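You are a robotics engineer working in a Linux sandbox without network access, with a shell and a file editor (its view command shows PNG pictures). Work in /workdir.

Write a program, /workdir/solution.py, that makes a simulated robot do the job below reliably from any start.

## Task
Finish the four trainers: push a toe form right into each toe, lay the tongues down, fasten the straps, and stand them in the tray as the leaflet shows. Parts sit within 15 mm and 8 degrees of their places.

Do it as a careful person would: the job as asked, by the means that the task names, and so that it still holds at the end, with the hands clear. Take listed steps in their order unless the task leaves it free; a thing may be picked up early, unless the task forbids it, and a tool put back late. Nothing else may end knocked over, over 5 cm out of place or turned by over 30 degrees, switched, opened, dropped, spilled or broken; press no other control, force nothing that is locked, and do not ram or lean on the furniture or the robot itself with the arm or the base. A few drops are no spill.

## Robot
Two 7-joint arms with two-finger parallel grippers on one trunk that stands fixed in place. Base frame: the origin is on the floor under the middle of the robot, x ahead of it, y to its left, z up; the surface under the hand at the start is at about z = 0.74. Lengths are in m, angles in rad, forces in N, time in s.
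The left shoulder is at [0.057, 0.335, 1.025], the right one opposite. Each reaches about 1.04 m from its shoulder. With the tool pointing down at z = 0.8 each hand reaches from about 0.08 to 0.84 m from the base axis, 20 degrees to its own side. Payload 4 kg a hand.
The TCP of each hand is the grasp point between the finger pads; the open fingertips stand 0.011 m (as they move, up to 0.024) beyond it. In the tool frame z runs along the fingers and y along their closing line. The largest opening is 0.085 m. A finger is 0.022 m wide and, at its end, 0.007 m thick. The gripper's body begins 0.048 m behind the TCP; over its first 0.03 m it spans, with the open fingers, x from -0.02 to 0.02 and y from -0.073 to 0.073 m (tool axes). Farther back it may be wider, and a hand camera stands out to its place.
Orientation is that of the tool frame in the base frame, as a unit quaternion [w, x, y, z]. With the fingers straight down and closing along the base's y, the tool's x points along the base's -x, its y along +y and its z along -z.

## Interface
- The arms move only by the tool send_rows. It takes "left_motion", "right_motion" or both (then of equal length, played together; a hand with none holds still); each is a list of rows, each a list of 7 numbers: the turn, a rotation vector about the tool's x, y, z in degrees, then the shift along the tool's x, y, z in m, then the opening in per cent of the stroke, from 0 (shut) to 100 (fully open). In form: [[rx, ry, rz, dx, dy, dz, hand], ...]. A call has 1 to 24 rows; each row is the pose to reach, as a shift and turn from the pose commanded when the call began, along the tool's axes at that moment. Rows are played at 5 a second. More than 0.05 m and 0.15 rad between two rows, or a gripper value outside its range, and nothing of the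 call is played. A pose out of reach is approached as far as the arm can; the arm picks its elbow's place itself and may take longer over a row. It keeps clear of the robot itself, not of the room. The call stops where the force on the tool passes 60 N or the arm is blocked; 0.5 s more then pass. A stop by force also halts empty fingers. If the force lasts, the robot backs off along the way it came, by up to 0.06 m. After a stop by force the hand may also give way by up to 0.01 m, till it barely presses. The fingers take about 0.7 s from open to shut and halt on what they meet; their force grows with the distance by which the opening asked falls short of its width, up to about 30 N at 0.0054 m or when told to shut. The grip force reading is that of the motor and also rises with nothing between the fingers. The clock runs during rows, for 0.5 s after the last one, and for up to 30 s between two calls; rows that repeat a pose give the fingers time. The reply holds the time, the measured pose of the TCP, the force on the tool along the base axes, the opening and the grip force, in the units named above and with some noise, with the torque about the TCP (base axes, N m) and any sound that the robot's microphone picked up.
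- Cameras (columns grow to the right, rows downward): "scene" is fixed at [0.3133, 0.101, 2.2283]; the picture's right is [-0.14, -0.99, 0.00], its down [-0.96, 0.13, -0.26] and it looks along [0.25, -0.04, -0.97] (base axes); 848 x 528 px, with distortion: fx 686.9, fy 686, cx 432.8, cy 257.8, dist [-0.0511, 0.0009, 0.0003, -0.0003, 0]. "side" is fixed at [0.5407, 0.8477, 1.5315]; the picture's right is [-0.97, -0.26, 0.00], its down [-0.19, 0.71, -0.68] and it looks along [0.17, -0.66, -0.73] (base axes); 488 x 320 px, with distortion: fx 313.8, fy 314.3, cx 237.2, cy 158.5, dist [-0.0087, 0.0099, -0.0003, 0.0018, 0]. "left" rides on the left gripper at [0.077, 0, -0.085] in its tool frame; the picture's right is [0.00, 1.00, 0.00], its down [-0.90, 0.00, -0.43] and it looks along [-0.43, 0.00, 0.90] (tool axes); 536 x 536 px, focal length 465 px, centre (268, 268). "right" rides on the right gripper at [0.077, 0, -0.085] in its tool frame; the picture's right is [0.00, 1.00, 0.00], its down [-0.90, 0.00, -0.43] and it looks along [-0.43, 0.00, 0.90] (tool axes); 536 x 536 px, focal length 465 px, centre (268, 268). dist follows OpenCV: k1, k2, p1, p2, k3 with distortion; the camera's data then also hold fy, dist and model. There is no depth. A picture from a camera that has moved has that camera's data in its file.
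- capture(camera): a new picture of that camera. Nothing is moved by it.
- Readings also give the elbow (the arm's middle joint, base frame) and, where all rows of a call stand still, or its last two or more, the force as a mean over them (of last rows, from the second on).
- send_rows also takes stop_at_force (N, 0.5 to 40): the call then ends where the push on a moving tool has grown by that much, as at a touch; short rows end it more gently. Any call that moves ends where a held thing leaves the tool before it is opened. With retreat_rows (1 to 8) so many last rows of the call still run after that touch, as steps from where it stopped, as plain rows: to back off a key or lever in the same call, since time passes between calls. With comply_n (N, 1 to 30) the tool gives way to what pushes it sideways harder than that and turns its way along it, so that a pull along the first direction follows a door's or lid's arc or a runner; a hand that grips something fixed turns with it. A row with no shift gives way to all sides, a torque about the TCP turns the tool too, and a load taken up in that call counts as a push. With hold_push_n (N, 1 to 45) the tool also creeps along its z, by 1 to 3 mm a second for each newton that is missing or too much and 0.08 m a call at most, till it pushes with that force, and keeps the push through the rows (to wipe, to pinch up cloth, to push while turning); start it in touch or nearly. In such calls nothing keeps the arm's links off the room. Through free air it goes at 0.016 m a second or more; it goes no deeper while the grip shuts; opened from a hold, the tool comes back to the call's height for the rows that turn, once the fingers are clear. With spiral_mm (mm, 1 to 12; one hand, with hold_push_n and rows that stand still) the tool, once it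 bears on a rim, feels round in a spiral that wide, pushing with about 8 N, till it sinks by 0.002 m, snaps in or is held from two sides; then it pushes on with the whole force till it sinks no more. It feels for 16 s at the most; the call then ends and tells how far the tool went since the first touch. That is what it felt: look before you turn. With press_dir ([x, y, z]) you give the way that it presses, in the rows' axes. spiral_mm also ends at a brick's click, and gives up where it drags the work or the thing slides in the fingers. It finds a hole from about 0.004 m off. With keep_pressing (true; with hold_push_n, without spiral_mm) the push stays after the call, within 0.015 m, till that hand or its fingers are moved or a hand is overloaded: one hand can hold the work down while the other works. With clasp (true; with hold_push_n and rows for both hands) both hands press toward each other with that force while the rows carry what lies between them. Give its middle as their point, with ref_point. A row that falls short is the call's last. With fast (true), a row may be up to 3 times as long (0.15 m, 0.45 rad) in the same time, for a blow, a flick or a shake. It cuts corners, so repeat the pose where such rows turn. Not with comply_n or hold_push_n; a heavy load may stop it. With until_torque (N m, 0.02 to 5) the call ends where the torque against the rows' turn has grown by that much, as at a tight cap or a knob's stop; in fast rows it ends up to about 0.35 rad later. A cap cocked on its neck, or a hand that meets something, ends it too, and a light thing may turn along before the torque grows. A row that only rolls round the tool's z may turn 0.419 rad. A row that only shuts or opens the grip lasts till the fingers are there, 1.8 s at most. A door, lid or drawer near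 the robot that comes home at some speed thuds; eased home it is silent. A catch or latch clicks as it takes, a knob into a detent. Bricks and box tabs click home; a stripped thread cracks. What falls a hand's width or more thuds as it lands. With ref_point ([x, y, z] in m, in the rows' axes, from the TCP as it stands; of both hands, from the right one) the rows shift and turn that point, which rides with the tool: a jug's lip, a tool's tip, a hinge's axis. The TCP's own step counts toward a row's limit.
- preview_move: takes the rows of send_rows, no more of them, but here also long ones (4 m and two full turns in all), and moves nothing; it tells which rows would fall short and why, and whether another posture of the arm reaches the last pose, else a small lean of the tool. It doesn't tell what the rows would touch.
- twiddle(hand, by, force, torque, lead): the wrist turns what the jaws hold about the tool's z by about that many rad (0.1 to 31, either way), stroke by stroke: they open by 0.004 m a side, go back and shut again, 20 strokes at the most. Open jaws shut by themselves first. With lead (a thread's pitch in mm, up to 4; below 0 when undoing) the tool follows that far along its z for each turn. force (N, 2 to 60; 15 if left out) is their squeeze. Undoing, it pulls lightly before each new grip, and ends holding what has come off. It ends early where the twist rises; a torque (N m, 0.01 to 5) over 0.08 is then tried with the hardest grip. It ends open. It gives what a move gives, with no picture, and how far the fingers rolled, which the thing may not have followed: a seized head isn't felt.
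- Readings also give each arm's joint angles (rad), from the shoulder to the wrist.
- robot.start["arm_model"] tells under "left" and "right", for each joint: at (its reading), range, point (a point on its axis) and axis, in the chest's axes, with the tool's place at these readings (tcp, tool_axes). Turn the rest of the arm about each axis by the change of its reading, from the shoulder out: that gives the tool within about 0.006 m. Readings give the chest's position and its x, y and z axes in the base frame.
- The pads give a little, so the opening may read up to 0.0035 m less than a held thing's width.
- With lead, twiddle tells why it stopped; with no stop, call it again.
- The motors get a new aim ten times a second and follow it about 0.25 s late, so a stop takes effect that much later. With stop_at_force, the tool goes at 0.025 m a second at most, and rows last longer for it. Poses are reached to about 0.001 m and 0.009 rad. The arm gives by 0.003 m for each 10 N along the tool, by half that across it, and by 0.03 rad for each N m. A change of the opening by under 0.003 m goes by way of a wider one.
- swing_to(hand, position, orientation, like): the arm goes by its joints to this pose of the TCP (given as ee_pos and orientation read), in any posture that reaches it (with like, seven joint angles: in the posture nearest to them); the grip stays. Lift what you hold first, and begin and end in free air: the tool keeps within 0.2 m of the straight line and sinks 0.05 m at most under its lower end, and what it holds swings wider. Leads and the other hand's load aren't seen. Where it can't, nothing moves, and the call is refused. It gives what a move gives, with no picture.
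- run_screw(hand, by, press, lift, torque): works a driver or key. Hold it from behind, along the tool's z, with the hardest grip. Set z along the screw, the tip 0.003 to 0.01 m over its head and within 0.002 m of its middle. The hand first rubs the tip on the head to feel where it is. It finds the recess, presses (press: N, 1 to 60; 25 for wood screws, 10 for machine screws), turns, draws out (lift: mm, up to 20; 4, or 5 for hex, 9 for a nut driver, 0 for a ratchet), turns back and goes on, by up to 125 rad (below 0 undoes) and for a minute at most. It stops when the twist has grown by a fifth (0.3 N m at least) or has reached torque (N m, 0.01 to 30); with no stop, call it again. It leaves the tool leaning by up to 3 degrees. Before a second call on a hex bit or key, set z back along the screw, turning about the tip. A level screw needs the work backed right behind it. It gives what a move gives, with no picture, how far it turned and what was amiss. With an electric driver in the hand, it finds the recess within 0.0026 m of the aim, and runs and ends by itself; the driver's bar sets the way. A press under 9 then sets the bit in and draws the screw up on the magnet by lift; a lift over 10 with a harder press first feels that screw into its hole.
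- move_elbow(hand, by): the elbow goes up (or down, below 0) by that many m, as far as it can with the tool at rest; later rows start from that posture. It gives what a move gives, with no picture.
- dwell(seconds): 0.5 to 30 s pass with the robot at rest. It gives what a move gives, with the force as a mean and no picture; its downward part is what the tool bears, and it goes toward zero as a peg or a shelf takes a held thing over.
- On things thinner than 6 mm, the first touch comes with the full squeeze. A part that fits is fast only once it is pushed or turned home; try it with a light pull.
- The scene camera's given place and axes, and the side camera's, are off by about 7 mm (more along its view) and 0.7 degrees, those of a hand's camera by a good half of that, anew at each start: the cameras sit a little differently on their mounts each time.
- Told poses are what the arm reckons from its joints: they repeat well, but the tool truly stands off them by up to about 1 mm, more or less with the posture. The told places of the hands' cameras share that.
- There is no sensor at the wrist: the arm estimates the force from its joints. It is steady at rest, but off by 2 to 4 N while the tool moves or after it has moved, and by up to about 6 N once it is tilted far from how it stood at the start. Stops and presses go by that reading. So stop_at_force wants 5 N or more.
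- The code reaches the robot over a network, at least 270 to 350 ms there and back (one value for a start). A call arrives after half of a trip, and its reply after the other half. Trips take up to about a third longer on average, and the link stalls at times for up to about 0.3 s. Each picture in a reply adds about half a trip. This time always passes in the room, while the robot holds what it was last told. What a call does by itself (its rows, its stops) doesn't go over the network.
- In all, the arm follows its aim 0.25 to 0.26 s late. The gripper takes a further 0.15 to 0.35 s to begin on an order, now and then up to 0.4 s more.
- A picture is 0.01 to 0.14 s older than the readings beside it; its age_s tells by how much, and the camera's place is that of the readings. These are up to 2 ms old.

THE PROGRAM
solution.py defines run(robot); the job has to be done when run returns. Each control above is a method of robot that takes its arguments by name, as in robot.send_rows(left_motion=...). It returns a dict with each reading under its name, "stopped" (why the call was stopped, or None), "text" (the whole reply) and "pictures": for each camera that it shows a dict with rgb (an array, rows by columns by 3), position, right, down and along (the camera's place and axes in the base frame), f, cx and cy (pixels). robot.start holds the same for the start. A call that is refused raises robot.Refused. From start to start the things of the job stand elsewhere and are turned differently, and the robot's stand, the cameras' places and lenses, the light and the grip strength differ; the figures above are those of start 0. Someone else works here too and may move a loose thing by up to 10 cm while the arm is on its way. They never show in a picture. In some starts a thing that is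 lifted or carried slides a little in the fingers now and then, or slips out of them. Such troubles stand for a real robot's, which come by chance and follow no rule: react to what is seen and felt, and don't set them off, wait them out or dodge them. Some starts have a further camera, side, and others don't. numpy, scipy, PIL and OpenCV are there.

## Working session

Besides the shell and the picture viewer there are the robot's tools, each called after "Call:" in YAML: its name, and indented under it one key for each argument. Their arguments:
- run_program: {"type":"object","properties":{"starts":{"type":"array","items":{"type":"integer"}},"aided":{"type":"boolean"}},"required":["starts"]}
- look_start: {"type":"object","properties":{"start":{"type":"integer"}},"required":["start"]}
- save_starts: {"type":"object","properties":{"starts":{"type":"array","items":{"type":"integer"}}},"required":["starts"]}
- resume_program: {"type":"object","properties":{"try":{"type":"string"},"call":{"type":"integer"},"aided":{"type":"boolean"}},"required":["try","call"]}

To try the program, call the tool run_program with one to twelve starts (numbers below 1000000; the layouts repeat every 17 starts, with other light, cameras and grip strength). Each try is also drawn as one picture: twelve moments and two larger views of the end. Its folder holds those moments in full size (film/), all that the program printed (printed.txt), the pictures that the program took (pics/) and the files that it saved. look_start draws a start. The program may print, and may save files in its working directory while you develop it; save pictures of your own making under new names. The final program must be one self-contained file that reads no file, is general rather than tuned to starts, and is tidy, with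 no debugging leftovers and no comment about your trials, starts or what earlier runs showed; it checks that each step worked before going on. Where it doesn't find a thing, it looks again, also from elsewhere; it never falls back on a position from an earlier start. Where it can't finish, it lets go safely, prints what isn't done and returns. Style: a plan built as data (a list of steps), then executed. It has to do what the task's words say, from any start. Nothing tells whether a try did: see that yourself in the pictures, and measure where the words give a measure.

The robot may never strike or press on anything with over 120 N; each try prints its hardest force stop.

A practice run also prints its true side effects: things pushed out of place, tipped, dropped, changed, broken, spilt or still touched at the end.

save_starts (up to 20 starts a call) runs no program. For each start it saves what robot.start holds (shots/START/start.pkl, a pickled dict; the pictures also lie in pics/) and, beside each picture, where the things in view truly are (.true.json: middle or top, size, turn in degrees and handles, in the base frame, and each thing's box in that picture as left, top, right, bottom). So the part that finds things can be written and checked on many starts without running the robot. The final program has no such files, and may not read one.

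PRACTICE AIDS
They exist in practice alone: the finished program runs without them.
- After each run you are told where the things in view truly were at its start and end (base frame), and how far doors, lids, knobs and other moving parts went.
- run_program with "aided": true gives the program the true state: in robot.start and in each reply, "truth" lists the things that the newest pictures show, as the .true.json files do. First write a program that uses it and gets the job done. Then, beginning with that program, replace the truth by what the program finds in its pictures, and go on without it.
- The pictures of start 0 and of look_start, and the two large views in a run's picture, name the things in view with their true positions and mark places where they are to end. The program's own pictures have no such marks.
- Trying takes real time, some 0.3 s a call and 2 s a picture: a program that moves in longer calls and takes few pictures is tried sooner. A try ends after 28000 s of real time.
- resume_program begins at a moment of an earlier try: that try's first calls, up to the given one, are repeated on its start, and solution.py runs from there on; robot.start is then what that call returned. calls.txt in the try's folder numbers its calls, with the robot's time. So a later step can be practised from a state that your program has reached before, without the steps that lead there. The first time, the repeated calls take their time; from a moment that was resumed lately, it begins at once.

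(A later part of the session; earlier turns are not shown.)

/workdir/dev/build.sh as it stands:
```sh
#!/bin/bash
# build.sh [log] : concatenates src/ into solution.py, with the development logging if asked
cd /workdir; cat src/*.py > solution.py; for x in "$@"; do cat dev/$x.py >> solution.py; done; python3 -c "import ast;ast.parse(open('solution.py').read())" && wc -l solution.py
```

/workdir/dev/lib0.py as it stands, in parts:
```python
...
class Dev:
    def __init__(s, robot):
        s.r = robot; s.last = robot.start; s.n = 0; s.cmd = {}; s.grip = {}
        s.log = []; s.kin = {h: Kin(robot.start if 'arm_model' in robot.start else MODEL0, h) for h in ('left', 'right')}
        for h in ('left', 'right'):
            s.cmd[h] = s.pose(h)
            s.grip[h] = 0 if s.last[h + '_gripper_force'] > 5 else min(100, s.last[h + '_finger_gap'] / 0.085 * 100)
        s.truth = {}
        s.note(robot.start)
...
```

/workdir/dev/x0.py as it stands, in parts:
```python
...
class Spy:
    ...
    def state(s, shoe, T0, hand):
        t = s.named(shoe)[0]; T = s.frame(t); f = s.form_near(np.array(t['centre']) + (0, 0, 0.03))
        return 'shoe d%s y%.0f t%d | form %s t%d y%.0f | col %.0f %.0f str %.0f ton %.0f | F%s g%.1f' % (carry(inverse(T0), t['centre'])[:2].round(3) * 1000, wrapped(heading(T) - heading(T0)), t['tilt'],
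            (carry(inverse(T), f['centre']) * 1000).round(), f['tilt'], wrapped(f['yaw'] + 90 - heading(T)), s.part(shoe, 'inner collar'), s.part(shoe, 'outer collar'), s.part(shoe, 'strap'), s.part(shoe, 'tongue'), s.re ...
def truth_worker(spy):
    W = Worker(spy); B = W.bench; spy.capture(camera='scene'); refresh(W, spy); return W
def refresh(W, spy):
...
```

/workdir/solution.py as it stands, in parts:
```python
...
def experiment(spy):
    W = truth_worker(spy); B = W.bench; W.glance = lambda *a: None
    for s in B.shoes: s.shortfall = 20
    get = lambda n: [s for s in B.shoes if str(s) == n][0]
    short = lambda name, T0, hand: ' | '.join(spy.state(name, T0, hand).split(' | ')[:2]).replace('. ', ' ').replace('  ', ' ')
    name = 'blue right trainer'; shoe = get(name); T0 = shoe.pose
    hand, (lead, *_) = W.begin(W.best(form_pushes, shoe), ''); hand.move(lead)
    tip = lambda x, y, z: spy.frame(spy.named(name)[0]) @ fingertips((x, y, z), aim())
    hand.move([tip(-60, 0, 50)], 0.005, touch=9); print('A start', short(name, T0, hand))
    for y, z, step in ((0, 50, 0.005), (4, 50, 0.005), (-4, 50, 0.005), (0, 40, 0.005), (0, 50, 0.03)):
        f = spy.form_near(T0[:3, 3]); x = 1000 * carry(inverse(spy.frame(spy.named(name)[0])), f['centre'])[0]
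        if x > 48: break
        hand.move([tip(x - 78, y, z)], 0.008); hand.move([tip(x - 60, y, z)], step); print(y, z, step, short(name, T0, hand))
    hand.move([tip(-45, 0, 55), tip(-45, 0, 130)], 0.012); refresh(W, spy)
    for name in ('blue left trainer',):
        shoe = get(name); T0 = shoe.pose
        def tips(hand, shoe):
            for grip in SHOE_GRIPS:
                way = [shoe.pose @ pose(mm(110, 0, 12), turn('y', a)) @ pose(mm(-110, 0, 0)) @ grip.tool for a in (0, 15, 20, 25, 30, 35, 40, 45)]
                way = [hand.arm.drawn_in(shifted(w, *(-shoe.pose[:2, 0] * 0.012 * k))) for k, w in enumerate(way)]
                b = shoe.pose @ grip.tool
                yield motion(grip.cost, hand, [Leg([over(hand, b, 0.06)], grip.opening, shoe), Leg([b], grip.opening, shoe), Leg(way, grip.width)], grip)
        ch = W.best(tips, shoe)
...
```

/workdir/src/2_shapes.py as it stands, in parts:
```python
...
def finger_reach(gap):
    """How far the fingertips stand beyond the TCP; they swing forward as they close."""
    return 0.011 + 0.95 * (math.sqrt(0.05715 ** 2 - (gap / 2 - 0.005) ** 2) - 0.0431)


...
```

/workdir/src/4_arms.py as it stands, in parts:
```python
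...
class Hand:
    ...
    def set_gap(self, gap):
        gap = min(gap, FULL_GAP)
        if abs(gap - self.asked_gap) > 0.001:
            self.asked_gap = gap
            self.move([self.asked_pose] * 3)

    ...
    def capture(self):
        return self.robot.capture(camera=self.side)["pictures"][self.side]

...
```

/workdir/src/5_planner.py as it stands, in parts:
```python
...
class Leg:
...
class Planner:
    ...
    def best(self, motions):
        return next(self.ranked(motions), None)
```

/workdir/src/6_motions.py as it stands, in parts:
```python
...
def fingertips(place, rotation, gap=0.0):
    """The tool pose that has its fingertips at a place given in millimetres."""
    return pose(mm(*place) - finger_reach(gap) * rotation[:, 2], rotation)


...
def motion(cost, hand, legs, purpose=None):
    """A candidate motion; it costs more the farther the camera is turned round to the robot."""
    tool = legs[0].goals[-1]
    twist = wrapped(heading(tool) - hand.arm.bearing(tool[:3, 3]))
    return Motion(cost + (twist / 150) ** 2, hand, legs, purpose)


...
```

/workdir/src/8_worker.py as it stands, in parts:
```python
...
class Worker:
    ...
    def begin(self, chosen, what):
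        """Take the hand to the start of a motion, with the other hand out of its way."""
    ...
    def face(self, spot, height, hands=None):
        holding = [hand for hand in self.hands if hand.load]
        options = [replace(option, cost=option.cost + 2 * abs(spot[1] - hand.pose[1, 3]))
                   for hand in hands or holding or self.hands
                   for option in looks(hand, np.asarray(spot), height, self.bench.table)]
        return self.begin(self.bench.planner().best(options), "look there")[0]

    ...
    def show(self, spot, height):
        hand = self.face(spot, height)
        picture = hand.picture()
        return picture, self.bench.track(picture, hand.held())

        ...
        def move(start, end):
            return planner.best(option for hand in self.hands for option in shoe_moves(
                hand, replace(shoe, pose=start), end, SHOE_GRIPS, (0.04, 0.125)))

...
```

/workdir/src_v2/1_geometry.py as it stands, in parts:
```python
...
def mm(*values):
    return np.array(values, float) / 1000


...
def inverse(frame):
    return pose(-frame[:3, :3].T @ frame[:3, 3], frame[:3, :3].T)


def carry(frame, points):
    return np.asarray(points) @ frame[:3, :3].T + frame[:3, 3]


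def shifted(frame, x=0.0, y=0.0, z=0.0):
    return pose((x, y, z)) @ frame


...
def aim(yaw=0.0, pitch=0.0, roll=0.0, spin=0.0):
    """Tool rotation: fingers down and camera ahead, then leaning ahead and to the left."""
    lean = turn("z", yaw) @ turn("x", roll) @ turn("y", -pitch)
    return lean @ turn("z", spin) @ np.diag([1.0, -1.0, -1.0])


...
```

View /workdir/v/show.png

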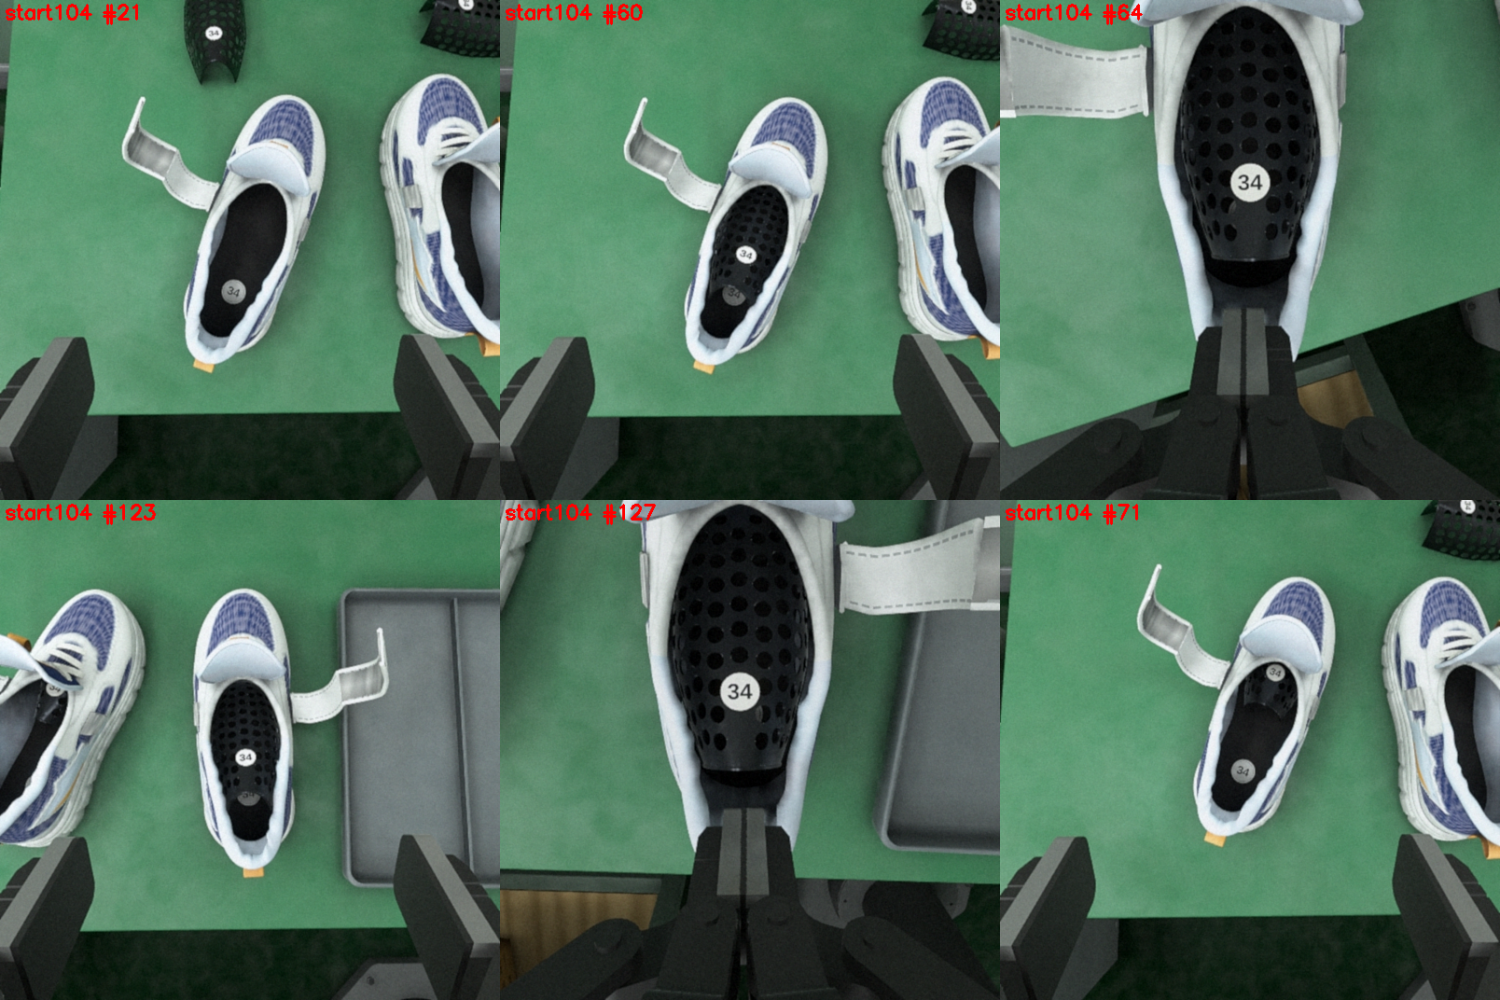

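```bash
cd /workdir && cat > dev/x1.py <<'E'
def experiment(spy):
    W = truth_worker(spy); B = W.bench; W.glance = lambda *a: None
    for s in B.shoes: s.shortfall = 20
    get = lambda n: [s for s in B.shoes if str(s) == n][0]
    def short(name, T0, hand):
        p = spy.state(name, T0, hand).split(' | ')
        return ' | '.join(p[:2] + p[3:]).replace('. ', ' ').replace('  ', ' ')
    for s in B.shoes: print(s, short(str(s), s.pose, W.hands[0]))
    def turned(gap, x):
        def family(hand, shoe):
            for spin in (90, -90):
                at = lambda x, z: shoe.pose @ fingertips((x - 500 * gap, 0, z), aim(spin=spin), gap)
                yield motion(0, hand, [Leg([at(x, 125)], gap, shoe), Leg([at(x, 52), at(x + 35, 52)], gap)], spin)
        return family
    name = 'blue left trainer'; shoe = get(name); T0 = shoe.pose; gap = 0.075
    ch = W.best(turned(gap, -87), shoe); hand, (lead, *_) = W.begin(ch, ''); hand.move(lead); print('single', ch.cost, ch.purpose)
    def go(x, y, z, step=0.005, touch=9):
        ok = hand.move([T0 @ fingertips((x - 500 * gap, y, z), aim(spin=ch.purpose), gap)], step, touch=touch)
        at = carry(inverse(T0) @ hand.pose, (0, 0, finger_reach(hand.gap))) * 1000 + (500 * gap, 0, 0)
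        print(' ', x, z, ok, at.round(), short(name, T0, hand)); return ok
    for z in (95, 85, 75, 68, 62, 56, 50):
        if not go(-88, 0, z): break
    spy.capture(camera=hand.side)
    for x in (-80, -72, -64, -56, -50): go(x, 0, 52)
    spy.capture(camera=hand.side)
    go(-55, 0, 125, 0.012, None); refresh(W, spy)
    for name in ('blue right trainer', 'blue left trainer'):
        shoe = get(name); T0 = shoe.pose; gap = 0
        ch = W.best(turned(gap, -66), shoe); hand, (lead, *_) = W.begin(ch, ''); hand.move(lead); print('spread', name, ch.cost, ch.purpose)
        for z in (70, 60, 50): go(-66, 0, z)
        for g in (10, 20, 30, 40, 48, 54, 60, 66):
            hand.asked_gap = gap = g / 1000
            hand.move([T0 @ fingertips((-74 + g / 2, 0, 50), aim(spin=ch.purpose), gap)] * 4, 0.004); print('  gap', g, short(name, T0, hand), spy.rep[hand.side + '_gripper_force'])
        spy.capture(camera=hand.side)
        hand.set_gap(0.03); hand.move([shifted(hand.asked_pose, z=0.08)], 0.012); print('  end', short(name, T0, hand)); refresh(W, spy)
E
dev/build.sh x0 x1
```

```text
1897 solution.py
```

Call:
resume_program:
  try: "021_start105"
  call: 268
  aided: true

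```text
start 105: the program ran to its end; ended at 752 s after 57 calls; force stops 0; side effects: none; picture: runs/024_start105/film.png
truly, at the start (base frame, m): pair tray middle [0.661, 0.083, 0.752], turned -90.0 degrees; blue left trainer middle [0.648, 0.397, 0.793], turned -86.0 degrees; toe form middle [0.966, 0.453, 0.76], turned 133.0 degrees; blue right trainer middle [0.628, 0.585, 0.793], turned -73.0 degrees; toe form middle [0.891, 0.305, 0.76], turned -169.0 degrees; green left trainer middle [0.642, -0.363, 0.793], turned -97.0 degrees; toe form middle [0.851, -0.193, 0.76], turned -1.0 degrees; green right trainer middle [0.643, -0.199, 0.793], turned -94.0 degrees; toe form middle [0.886, -0.339, 0.76], turned 127.0 degrees; green right strap end middle [0.651, -0.122, 0.88], turned to 68.8 degrees (shut 0.0, open 70.0); green right inner collar middle [0.61, -0.169, 0.812], turned to -0.0 degrees (shut 0.0, open 28.0); green right tongue middle [0.667, -0.201, 0.845], turned to 60.0 degrees (shut 0.0, open 75.0); green right strap middle [0.649, -0.14, 0.824], turned to 86.0 degrees (shut 0.0, open 88.0); green right outer collar middle [0.607, -0.226, 0.812], turned to -0.0 degrees (shut 0.0, open 28.0); blue left strap end middle [0.657, 0.32, 0.88], turned to 68.8 degrees (shut 0.0, open 70.0); blue left inner collar middle [0.616, 0.367, 0.812], turned to -0.0 degrees (shut 0.0, open 28.0)
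truly, at the end (base frame, m): pair tray middle [0.661, 0.083, 0.752], turned -90.0 degrees; blue left trainer middle [0.655, 0.401, 0.793], turned -91.0 degrees; toe form middle [0.71, 0.614, 0.783], turned -72.0 degrees; blue right trainer middle [0.661, 0.598, 0.793], turned -73.0 degrees; toe form middle [0.708, 0.405, 0.783], turned -102.0 degrees; green left trainer middle [0.651, -0.365, 0.793], turned -96.0 degrees; toe form middle [0.8, -0.18, 0.76], turned -7.0 degrees; green right trainer middle [0.657, -0.197, 0.793], turned -94.0 degrees; toe form middle [0.659, -0.193, 0.846], turned -77.0 degrees; blue left inner collar middle [0.62, 0.374, 0.812], turned to -0.0 degrees (shut 0.0, open 28.0); blue left outer collar middle [0.62, 0.431, 0.812], turned to -0.0 degrees (shut 0.0, open 28.0); blue left tongue middle [0.688, 0.401, 0.846], turned to 74.5 degrees (shut 0.0, open 75.0); blue left strap end middle [0.656, 0.32, 0.878], turned to 70.4 degrees (shut 0.0, open 70.0); blue left strap middle [0.656, 0.341, 0.824], turned to 88.0 degrees (shut 0.0, open 88.0); blue right outer collar middle [0.637, 0.56, 0.812], turned to -0.0 degrees (shut 0.0, open 28.0); blue right tongue middle [0.694, 0.607, 0.846], turned to 75.0 degrees (shut 0.0, open 75.0)
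truly, parts that move: green right strap end turns from 0 (shut) to 70 (open) degrees: 68.8 at the start, 68.8 to 68.8 on the way, 68.8 at the end; green right inner collar turns from 0 (shut) to 28 (open) degrees: -0 at the start, -0 to -0 on the way, -0 at the end; green right tongue turns from 0 (shut) to 75 (open) degrees: 60 at the start, 60 to 70.3 on the way, 70.3 at the end; green right strap turns from 0 (shut) to 88 (open) degrees: 86 at the start, 86 to 86 on the way, 86 at the end; green right outer collar turns from 0 (shut) to 28 (open) degrees: -0 at the start, -0 to 0.9 on the way, 0.9 at the end; blue left strap end turns from 0 (shut) to 70 (open) degrees: 68.8 at the start, 68.8 to 70.4 on the way, 70.4 at the end; blue left inner collar turns from 0 (shut) to 28 (open) degrees: -0 at the start, -0 to 1.2 on the way, -0 at the end; green left strap end turns from 0 (shut) to 70 (open) degrees: 68.9 at the start, 68.9 to 68.9 on the way, 68.9 at the end
2] g30.4
```

```bash
cd /workdir && grep -v '^\s*$' runs/024_start105/printed.txt | cut -c1-170; ls runs/024_start105/pics
```

```text
blue left trainer shoe d[ 0 -0.] y0 t0 | form [-21  6 51.] t19 y2 | F[-0.6, 1.9, -0.4] g0.0
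blue right trainer shoe d[0 0.] y0 t0 | form [16 -2 42.] t2 y0 | F[-0.6, 1.9, -0.4] g0.0
green left trainer shoe d[0 0.] y0 t0 | form [-10 172 106.] t110 y19 | F[-0.6, 1.9, -0.4] g0.0
green right trainer shoe d[0 0.] y0 t0 | form [ 2  4 106.] t110 y17 | F[-0.6, 1.9, -0.4] g0.0
single 0.40327141749111434 90
  -88 95 True [-88.  -0.  95.] shoe d[ 0 -0.] y0 t0 | form [-21  6 51.] t19 y2 | F[0.4, 2.5, 0.1] g75.1
  -88 85 True [-88.  -0.  85.] shoe d[ 0 -0.] y0 t0 | form [-21  6 51.] t19 y2 | F[1.1, 0.6, 0.6] g75.1
  -88 75 True [-88.  -0.  76.] shoe d[ 0 -0.] y0 t0 | form [-21  6 51.] t19 y2 | F[0.2, 0.5, 2.9] g75.1
  -88 68 True [-88.  -0.  68.] shoe d[ 0 -0.] y0 t0 | form [-21  6 51.] t19 y2 | F[-1.6, 2.1, 1.4] g75.1
  -88 62 True [-88.  -0.  63.] shoe d[ 0 -0.] y0 t0 | form [-22  7 52.] t19 y0 | F[-0.3, 2.3, 3.4] g75.1
  -88 56 True [-87.  -0.  61.] shoe d[ 0 -0.] y0 t0 | form [-23  7 53.] t19 y-1 | F[-0.6, -0.4, 6.6] g76.8
  -88 50 True [-83.  -0.  59.] shoe d[ 0 -0.] y0 t0 | form [-24  7 53.] t19 y-2 | F[-0.5, 0.0, 11.6] g79.2
  -80 52 True [-78.  -0.  58.] shoe d[ 0 -0.] y0 t0 | form [-24  7 53.] t18 y-2 | F[-1.0, 2.0, 5.8] g79.2
  -72 52 True [-72.  -0.  55.] shoe d[ 0 -0.] y0 t0 | form [-23  7 53.] t19 y-2 | F[-3.7, 0.8, 3.7] g79.2
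  -64 52 True [-64.   1.  55.] shoe d[5 1.] y0 t0 | form [-23  7 53.] t19 y-3 | F[-3.5, 1.3, 2.4] g79.2
  -56 52 True [-57.  -0.  54.] shoe d[10 1.] y-1 t0 | form [-22  6 52.] t19 y-1 | F[-3.5, 0.4, 1.4] g79.2
  -50 52 True [-50.  -0.  53.] shoe d[16 1.] y-2 t0 | form [-21  7 52.] t19 y-2 | F[-2.6, 1.8, 1.5] g78.8
  -55 125 True [-55.   0. 125.] shoe d[18 2.] y-2 t0 | form [-6 5 49.] t16 y-4 | F[-0.2, 1.8, -3.7] g75.1
spread blue right trainer 0.36817724413254277 90
  -66 70 True [-66.  -0.  70.] shoe d[0 0.] y0 t0 | form [16 -2 42.] t2 y0 | F[-0.6, 1.2, -0.5] g0.0
  -66 60 True [-65.  -0.  60.] shoe d[0 0.] y0 t0 | form [16 -2 42.] t2 y0 | F[0.6, 0.5, 2.9] g0.0
  -66 50 True [-66.  -0.  53.] shoe d[0 0.] y0 t0 | form [16 -2 42.] t2 y0 | F[0.6, 1.7, 5.8] g0.0
  gap 10 shoe d[-5 -0.] y0 t5 | form [17 -2 52.] t3 y0 | F[1.8, 3.8, 4.2] g9.6 0.0
  gap 20 shoe d[-6 -1.] y0 t5 | form [24 -1 51.] t3 y0 | F[0.8, 1.8, 2.9] g19.2 0.0
  gap 30 shoe d[-7 -4.] y-2 t4 | form [35 -0 51.] t3 y0 | F[0.5, -0.2, 4.9] g29.5 0.1
  gap 40 shoe d[-13 -2.] y-1 t0 | form [49 -0 43.] t1 y1 | F[0.6, 1.3, 1.8] g40.0 0.4
  gap 48 shoe d[-11 -1.] y0 t0 | form [52 -1 44.] t0 y1 | F[-2.9, -0.3, 3.1] g48.0 0.1
  gap 54 shoe d[-9 -1.] y0 t0 | form [52 -1 45.] t1 y2 | F[-2.4, 0.0, 5.9] g54.8 0.0
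  gap 60 shoe d[-8 -1.] y0 t0 | form [52 -0 46.] t2 y2 | F[-4.7, 1.1, 7.6] g61.9 0.0
  gap 66 shoe d[-6 -0.] y0 t0 | form [52 -0 43.] t1 y1 | F[-5.1, 0.0, 5.9] g66.0 0.1
  end shoe d[-6 -0.] y0 t0 | form [52 1 43.] t1 y1 | F[-1.7, 3.1, -0.3] g29.5
spread blue left trainer 0.3853743020991713 90
  -66 70 True [-66.   0.  69.] shoe d[0 0.] y0 t0 | form [-5 5 49.] t16 y-4 | F[1.0, 2.3, 1.2] g0.0
  -66 60 True [-66.  -0.  61.] shoe d[1 1.] y0 t0 | form [-5 5 49.] t15 y-4 | F[-0.3, 0.4, 1.7] g0.0
  -66 50 True [-65.  -1.  53.] shoe d[2 2.] y-1 t0 | form [-4 6 50.] t15 y-4 | F[-0.2, 0.4, 6.8] g0.0
  gap 10 shoe d[-3 1.] y-3 t1 | form [ 9 3 47.] t8 y-8 | F[1.8, 2.9, 4.2] g9.6 0.0
  gap 20 shoe d[-4 2.] y-2 t1 | form [15 2 44.] t3 y-10 | F[0.5, 1.2, 4.1] g19.9 0.1
  gap 30 shoe d[-4 2.] y-2 t1 | form [25 4 44.] t3 y-8 | F[0.4, 1.3, 6.3] g29.5 0.0
  gap 40 shoe d[-4 2.] y-2 t1 | form [35 5 44.] t1 y-8 | F[-0.7, 1.9, 5.1] g39.6 0.0
  gap 48 shoe d[-5 2.] y-2 t1 | form [45 5 44.] t1 y-8 | F[-0.5, 2.9, 4.0] g48.4 0.2
  gap 54 shoe d[-5 2.] y-2 t0 | form [51 5 44.] t2 y-8 | F[2.8, -0.2, 4.9] g54.0 0.1
  gap 60 shoe d[-5 2.] y-2 t0 | form [54 4 45.] t2 y-10 | F[0.2, 0.6, 5.1] g59.5 0.0
  gap 66 shoe d[-5 2.] y-3 t0 | form [54 4 45.] t2 y-9 | F[-0.5, 0.6, 4.0] g66.0 0.0
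  end shoe d[-4 1.] y-3 t0 | form [53 5 43.] t2 y-11 | F[0.2, 1.7, -1.2] g30.4
314_scene.json
314_scene.png
327_left.json
327_left.png
333_left.json
333_left.png
351_left.json
351_left.png
370_left.json
370_left.png
```

```bash
cd /workdir && python3 -c "
import cv2,numpy as np
ims=[cv2.imread(f'runs/024_start105/pics/{n}_left.png') for n in (327,333,351,370)]
cv2.imwrite('v/show.png',np.vstack([np.hstack(ims[:2]),np.hstack(ims[2:])]))"
```

```text
(no output)
```

View /workdir/v/show.png

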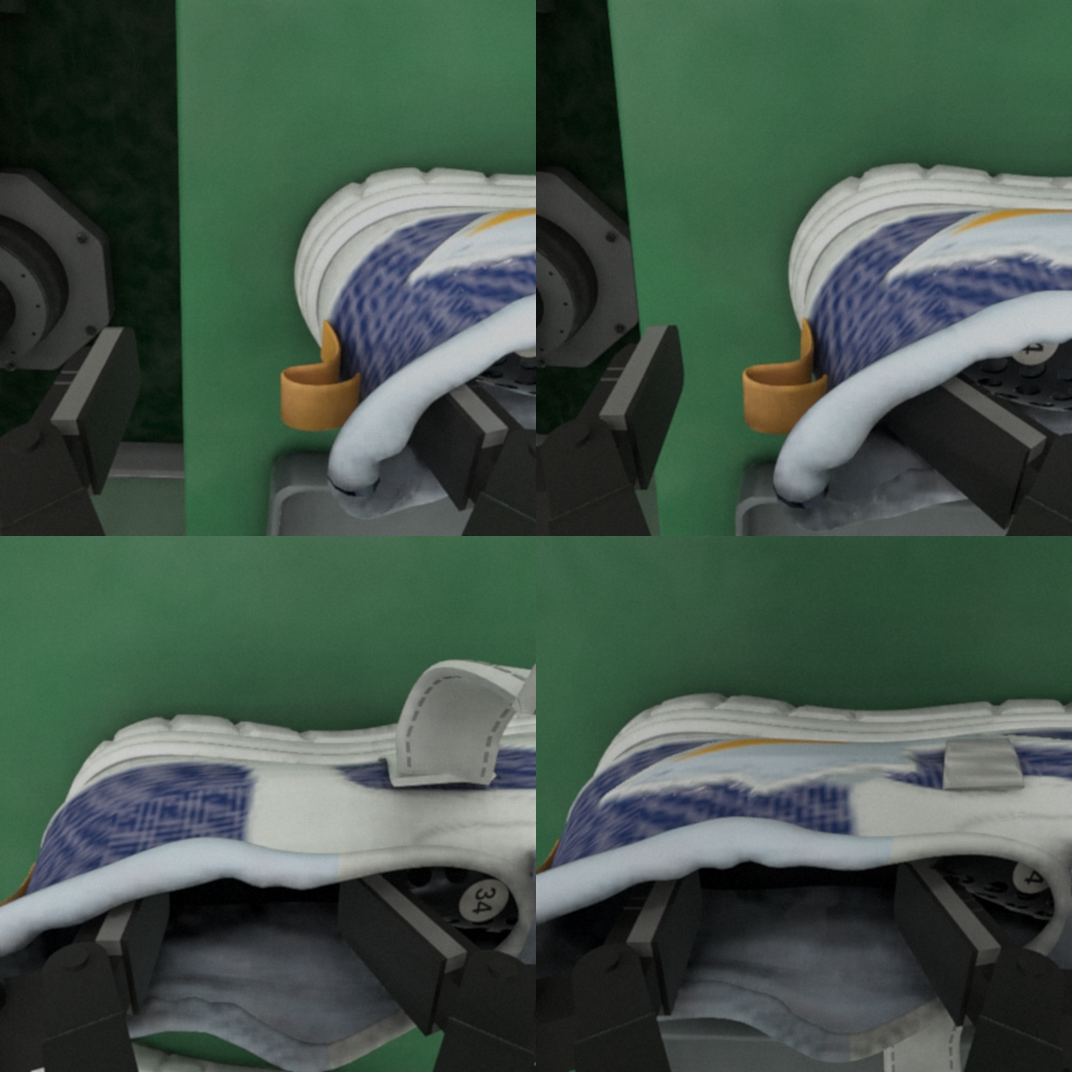

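```bash
cd /workdir
cat > dev/x1.py <<'E'
def experiment(spy):
    W = truth_worker(spy); B = W.bench; W.glance = lambda *a: None
    for s in B.shoes: s.shortfall = 20
    get = lambda n: [s for s in B.shoes if str(s) == n][0]
    def short(name, T0, hand):
        p = spy.state(name, T0, hand).split(' | ')
        return ' | '.join(p[:2] + p[3:]).replace('. ', ' ').replace('  ', ' ')
    def turned(gap, x):
        def family(hand, shoe):
            for spin in (90, -90):
                at = lambda x, z: shoe.pose @ fingertips((x - 500 * gap, 0, z), aim(spin=spin), gap)
                yield motion(0, hand, [Leg([at(x, 125)], gap, shoe), Leg([at(x, 52), at(x + 35, 52)], gap)], spin)
        return family
    name = 'blue left trainer'; shoe = get(name); T0 = shoe.pose; gap = 0.075
    hand = W.face(carry(T0, mm(-65, 0, 60)), 0.25); hand.move([T0 @ fingertips((-100, 0, 125), aim(pitch=25))]); spy.capture(camera=hand.side)
    ch = W.best(turned(gap, -87), shoe); hand, (lead, *_) = W.begin(ch, ''); hand.move(lead); print('single', ch.cost, ch.purpose)
    def go(x, y, z, step=0.005, touch=9):
        ok = hand.move([T0 @ fingertips((x - 500 * gap, y, z), aim(spin=ch.purpose), gap)], step, touch=touch)
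        at = carry(inverse(T0) @ hand.pose, (0, 0, finger_reach(hand.gap))) * 1000 + (500 * gap, 0, 0)
        print(' ', x, z, ok, at.round(), short(name, T0, hand)); return ok
    for x, z in ((-86, 76), (-90, 74), (-93, 74), (-96, 74), (-96, 68), (-96, 63), (-90, 62), (-84, 62), (-78, 62), (-70, 62), (-62, 62), (-54, 62)): go(x, 0, z)
    spy.capture(camera=hand.side)
    go(-55, 0, 125, 0.012, None); refresh(W, spy)
E
dev/build.sh x0 x1
```

```text
1885 solution.py
```

Call:
resume_program:
  try: "021_start105"
  call: 268
  aided: true

```text
start 105: the program ran to its end; ended at 694 s after 25 calls; force stops 0; side effects: none; picture: runs/025_start105/film.png
truly, at the start (base frame, m): pair tray middle [0.661, 0.083, 0.752], turned -90.0 degrees; blue left trainer middle [0.648, 0.397, 0.793], turned -86.0 degrees; toe form middle [0.966, 0.453, 0.76], turned 133.0 degrees; blue right trainer middle [0.628, 0.585, 0.793], turned -73.0 degrees; toe form middle [0.891, 0.305, 0.76], turned -169.0 degrees; green left trainer middle [0.642, -0.363, 0.793], turned -97.0 degrees; toe form middle [0.851, -0.193, 0.76], turned -1.0 degrees; green right trainer middle [0.643, -0.199, 0.793], turned -94.0 degrees; toe form middle [0.886, -0.339, 0.76], turned 127.0 degrees; green right strap end middle [0.651, -0.122, 0.88], turned to 68.8 degrees (shut 0.0, open 70.0); green right inner collar middle [0.61, -0.169, 0.812], turned to -0.0 degrees (shut 0.0, open 28.0); green right tongue middle [0.667, -0.201, 0.845], turned to 60.0 degrees (shut 0.0, open 75.0); green right strap middle [0.649, -0.14, 0.824], turned to 86.0 degrees (shut 0.0, open 88.0); green right outer collar middle [0.607, -0.226, 0.812], turned to -0.0 degrees (shut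 0.0, open 28.0); blue left strap end middle [0.657, 0.32, 0.88], turned to 68.8 degrees (shut 0.0, open 70.0); blue left inner collar middle [0.616, 0.367, 0.812], turned to -0.0 degrees (shut 0.0, open 28.0)
truly, at the end (base frame, m): pair tray middle [0.661, 0.083, 0.752], turned -90.0 degrees; blue left trainer middle [0.643, 0.397, 0.793], turned -86.0 degrees; toe form middle [0.683, 0.603, 0.782], turned -73.0 degrees; blue right trainer middle [0.667, 0.6, 0.793], turned -73.0 degrees; toe form middle [0.651, 0.404, 0.785], turned -76.0 degrees; green left trainer middle [0.651, -0.365, 0.793], turned -96.0 degrees; toe form middle [0.8, -0.18, 0.76], turned -7.0 degrees; green right trainer middle [0.657, -0.197, 0.793], turned -94.0 degrees; toe form middle [0.659, -0.193, 0.846], turned -77.0 degrees; blue left inner collar middle [0.611, 0.367, 0.812], turned to -0.0 degrees (shut 0.0, open 28.0); blue left outer collar middle [0.607, 0.424, 0.812], turned to -0.0 degrees (shut 0.0, open 28.0); blue left tongue middle [0.667, 0.399, 0.845], turned to 59.8 degrees (shut 0.0, open 75.0); blue left strap end middle [0.652, 0.317, 0.878], turned to 70.3 degrees (shut 0.0, open 70.0); blue left strap middle [0.65, 0.337, 0.824], turned to 87.9 degrees (shut 0.0, open 88.0); blue right outer collar middle [0.643, 0.562, 0.812], turned to -0.0 degrees (shut 0.0, open 28.0); blue right inner collar middle [0.625, 0.616, 0.812], turned to -0.0 degrees (shut 0.0, open 28.0)
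truly, parts that move: green right strap end turns from 0 (shut) to 70 (open) degrees: 68.8 at the start, 68.8 to 68.8 on the way, 68.8 at the end; green right inner collar turns from 0 (shut) to 28 (open) degrees: -0 at the start, -0 to -0 on the way, -0 at the end; green right tongue turns from 0 (shut) to 75 (open) degrees: 60 at the start, 60 to 70.3 on the way, 70.3 at the end; green right strap turns from 0 (shut) to 88 (open) degrees: 86 at the start, 86 to 86 on the way, 86 at the end; green right outer collar turns from 0 (shut) to 28 (open) degrees: -0 at the start, -0 to 0.9 on the way, 0.9 at the end; blue left strap end turns from 0 (shut) to 70 (open) degrees: 68.8 at the start, 68.8 to 70.3 on the way, 70.3 at the end; blue left inner collar turns from 0 (shut) to 28 (open) degrees: -0 at the start, -0 to -0 on the way, -0 at the end; green left strap end turns from 0 (shut) to 70 (open) degrees: 68.9 at the start, 68.9 to 68.9 on the way, 68.9 at the end
0] g75.1
```

```bash
cd /workdir && grep -v '^\s*$' runs/025_start105/printed.txt | cut -c1-170; python3 -c "
import cv2,numpy as np,glob
ims=[cv2.imread(f) for f in sorted(glob.glob('runs/025_start105/pics/*left.png'))]
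cv2.imwrite('v/show.png',np.hstack(ims[:2]))"
```

```text
single 0.40993533750290423 90
  -86 76 True [-86.  -1.  76.] shoe d[ 0 -0.] y0 t0 | form [-21  6 51.] t19 y2 | F[-0.2, 1.2, 1.5] g75.1
  -90 74 True [-90.   0.  74.] shoe d[ 0 -0.] y0 t0 | form [-21  6 51.] t18 y2 | F[1.9, 1.5, -0.3] g75.1
  -93 74 True [-93.   0.  75.] shoe d[-3 0.] y0 t0 | form [-20  6 51.] t18 y2 | F[1.4, 2.4, 0.1] g75.6
  -96 74 True [-96.  -0.  75.] shoe d[-6 -1.] y1 t0 | form [-20  7 51.] t18 y1 | F[0.7, 2.8, -1.5] g75.1
  -96 68 True [-96.  -0.  68.] shoe d[-6 -1.] y1 t0 | form [-20  7 51.] t18 y1 | F[1.3, 2.5, 1.2] g75.1
  -96 63 True [-96.   0.  63.] shoe d[-6 -1.] y1 t0 | form [-20  7 51.] t19 y1 | F[1.1, 2.9, -0.3] g75.1
  -90 62 True [-90.   0.  62.] shoe d[-6 -1.] y1 t0 | form [-14  7 50.] t18 y4 | F[-1.6, 0.4, 0.5] g75.1
  -84 62 True [-84.   0.  62.] shoe d[-5 -1.] y1 t0 | form [-10  7 50.] t17 y5 | F[-0.1, 0.6, 0.1] g75.1
  -78 62 True [-78.   0.  63.] shoe d[-3 -1.] y0 t0 | form [-6 7 49.] t16 y7 | F[-1.5, -0.4, 1.2] g75.1
  -70 62 True [-70.   0.  61.] shoe d[-1 0.] y0 t0 | form [-1 6 48.] t13 y9 | F[-0.2, 2.0, 0.5] g75.1
  -62 62 True [-63.  -0.  63.] shoe d[ 1 -0.] y0 t0 | form [ 4 7 46.] t10 y10 | F[-2.8, 3.2, 0.2] g75.1
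  -54 62 True [-55.  -0.  62.] shoe d[ 2 -0.] y0 t0 | form [ 8 6 45.] t7 y10 | F[-1.0, 2.2, -0.4] g75.1
  -55 125 True [-55.   0. 126.] shoe d[ 2 -0.] y0 t0 | form [ 8 6 45.] t7 y10 | F[0.4, 1.5, -2.0] g75.1
```

View /workdir/v/show.png

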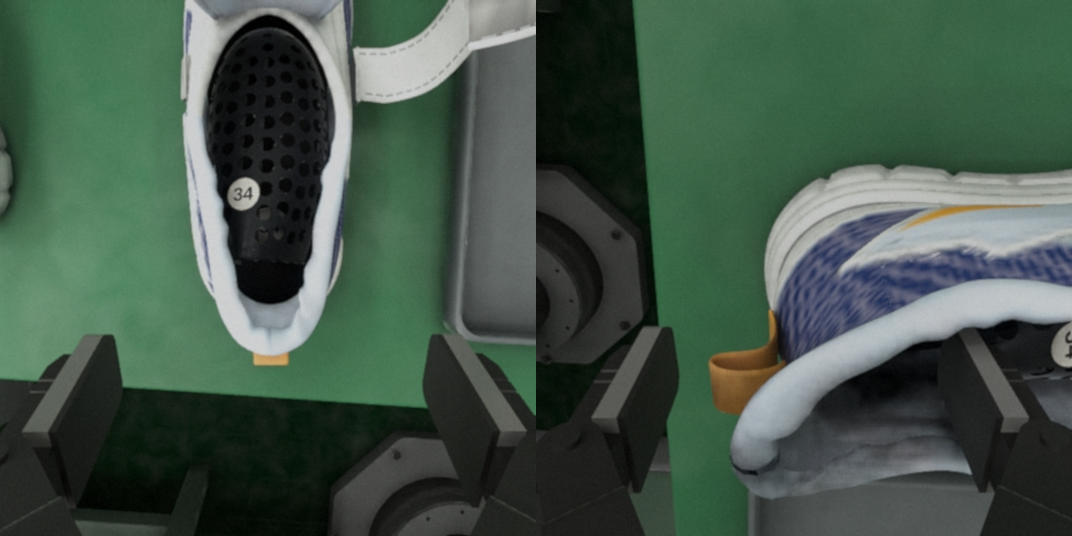

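```bash
cd /workdir
cat dev/picks.py; python3 dev/picks.py 019 2>&1 | cut -c1-260 | head -60
```

```text
import sys,re,glob
for d in sorted(glob.glob(f'/workdir/runs/{sys.argv[1]}_start*')):
    out=[]; cur=None
    for l in open(d+'/detail.txt'):
        m=re.match(r'#(\d+) t\d+ (\w+):(\d+) (\w) \[.*?\] g([\d.]+)',l)
        n,fn,line,h,g=m.groups(); g=float(g)
        if 'inhand' in l and fn!='move_shoe':
            if cur is None: cur=[f'#{n}{h}',prev]; out.append(cur)
            if abs(g-cur[-1])>0.7: cur.append(g)
        else: cur=None
        prev=g
    print(d.split('_start')[1],' '.join(c[0]+':'+'>'.join(f'{x:.0f}' for x in c[1:]) for c in out))
100 #48l:56 #65l:56 #81l:38 #116l:55>0 #134l:56 #179l:37 #215r:37>0 #233r:37 #316l:54>53 #333r:38
101 #40l:54>53 #182l:34>0 #201l:34>14>0 #219l:34>11>0
102 #30l:54>0 #47l:52>48 #64l:34>0 #83l:53>48 #99l:34>0 #116l:54>48 #132l:32>0 #149l:32>0 #166l:32>0 #183l:36>0 #202l:36>0 #219l:36>0 #236l:36>0
104 #30l:56 #47l:38 #94l:54 #111l:37 #189r:37 #236r:56 #253r:37
105 #48l:55>54 #64l:56 #81l:37>0 #100l:36>17>14 #120l:36>13>0 #140l:37>17>0 #159l:36>0 #178l:36>14>0 #197l:37>0 #218l:36>0 #237l:54 #253l:38>0 #270l:38>0
107 #30l:37 #108l:56 #124l:37 #172r:54>53 #188r:38>0 #218r:54 #256l:54>53 #276r:37>0 #365l:58
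111 #46l:54>53 #63l:36>0 #119l:54>53 #137r:56 #154l:36>30>28 #215l:58 #232l:16
12 #31l:54>53 #49r:56 #66l:37 #113l:56 #129l:38>0 #178r:56 #339r:50 #356r:37
```

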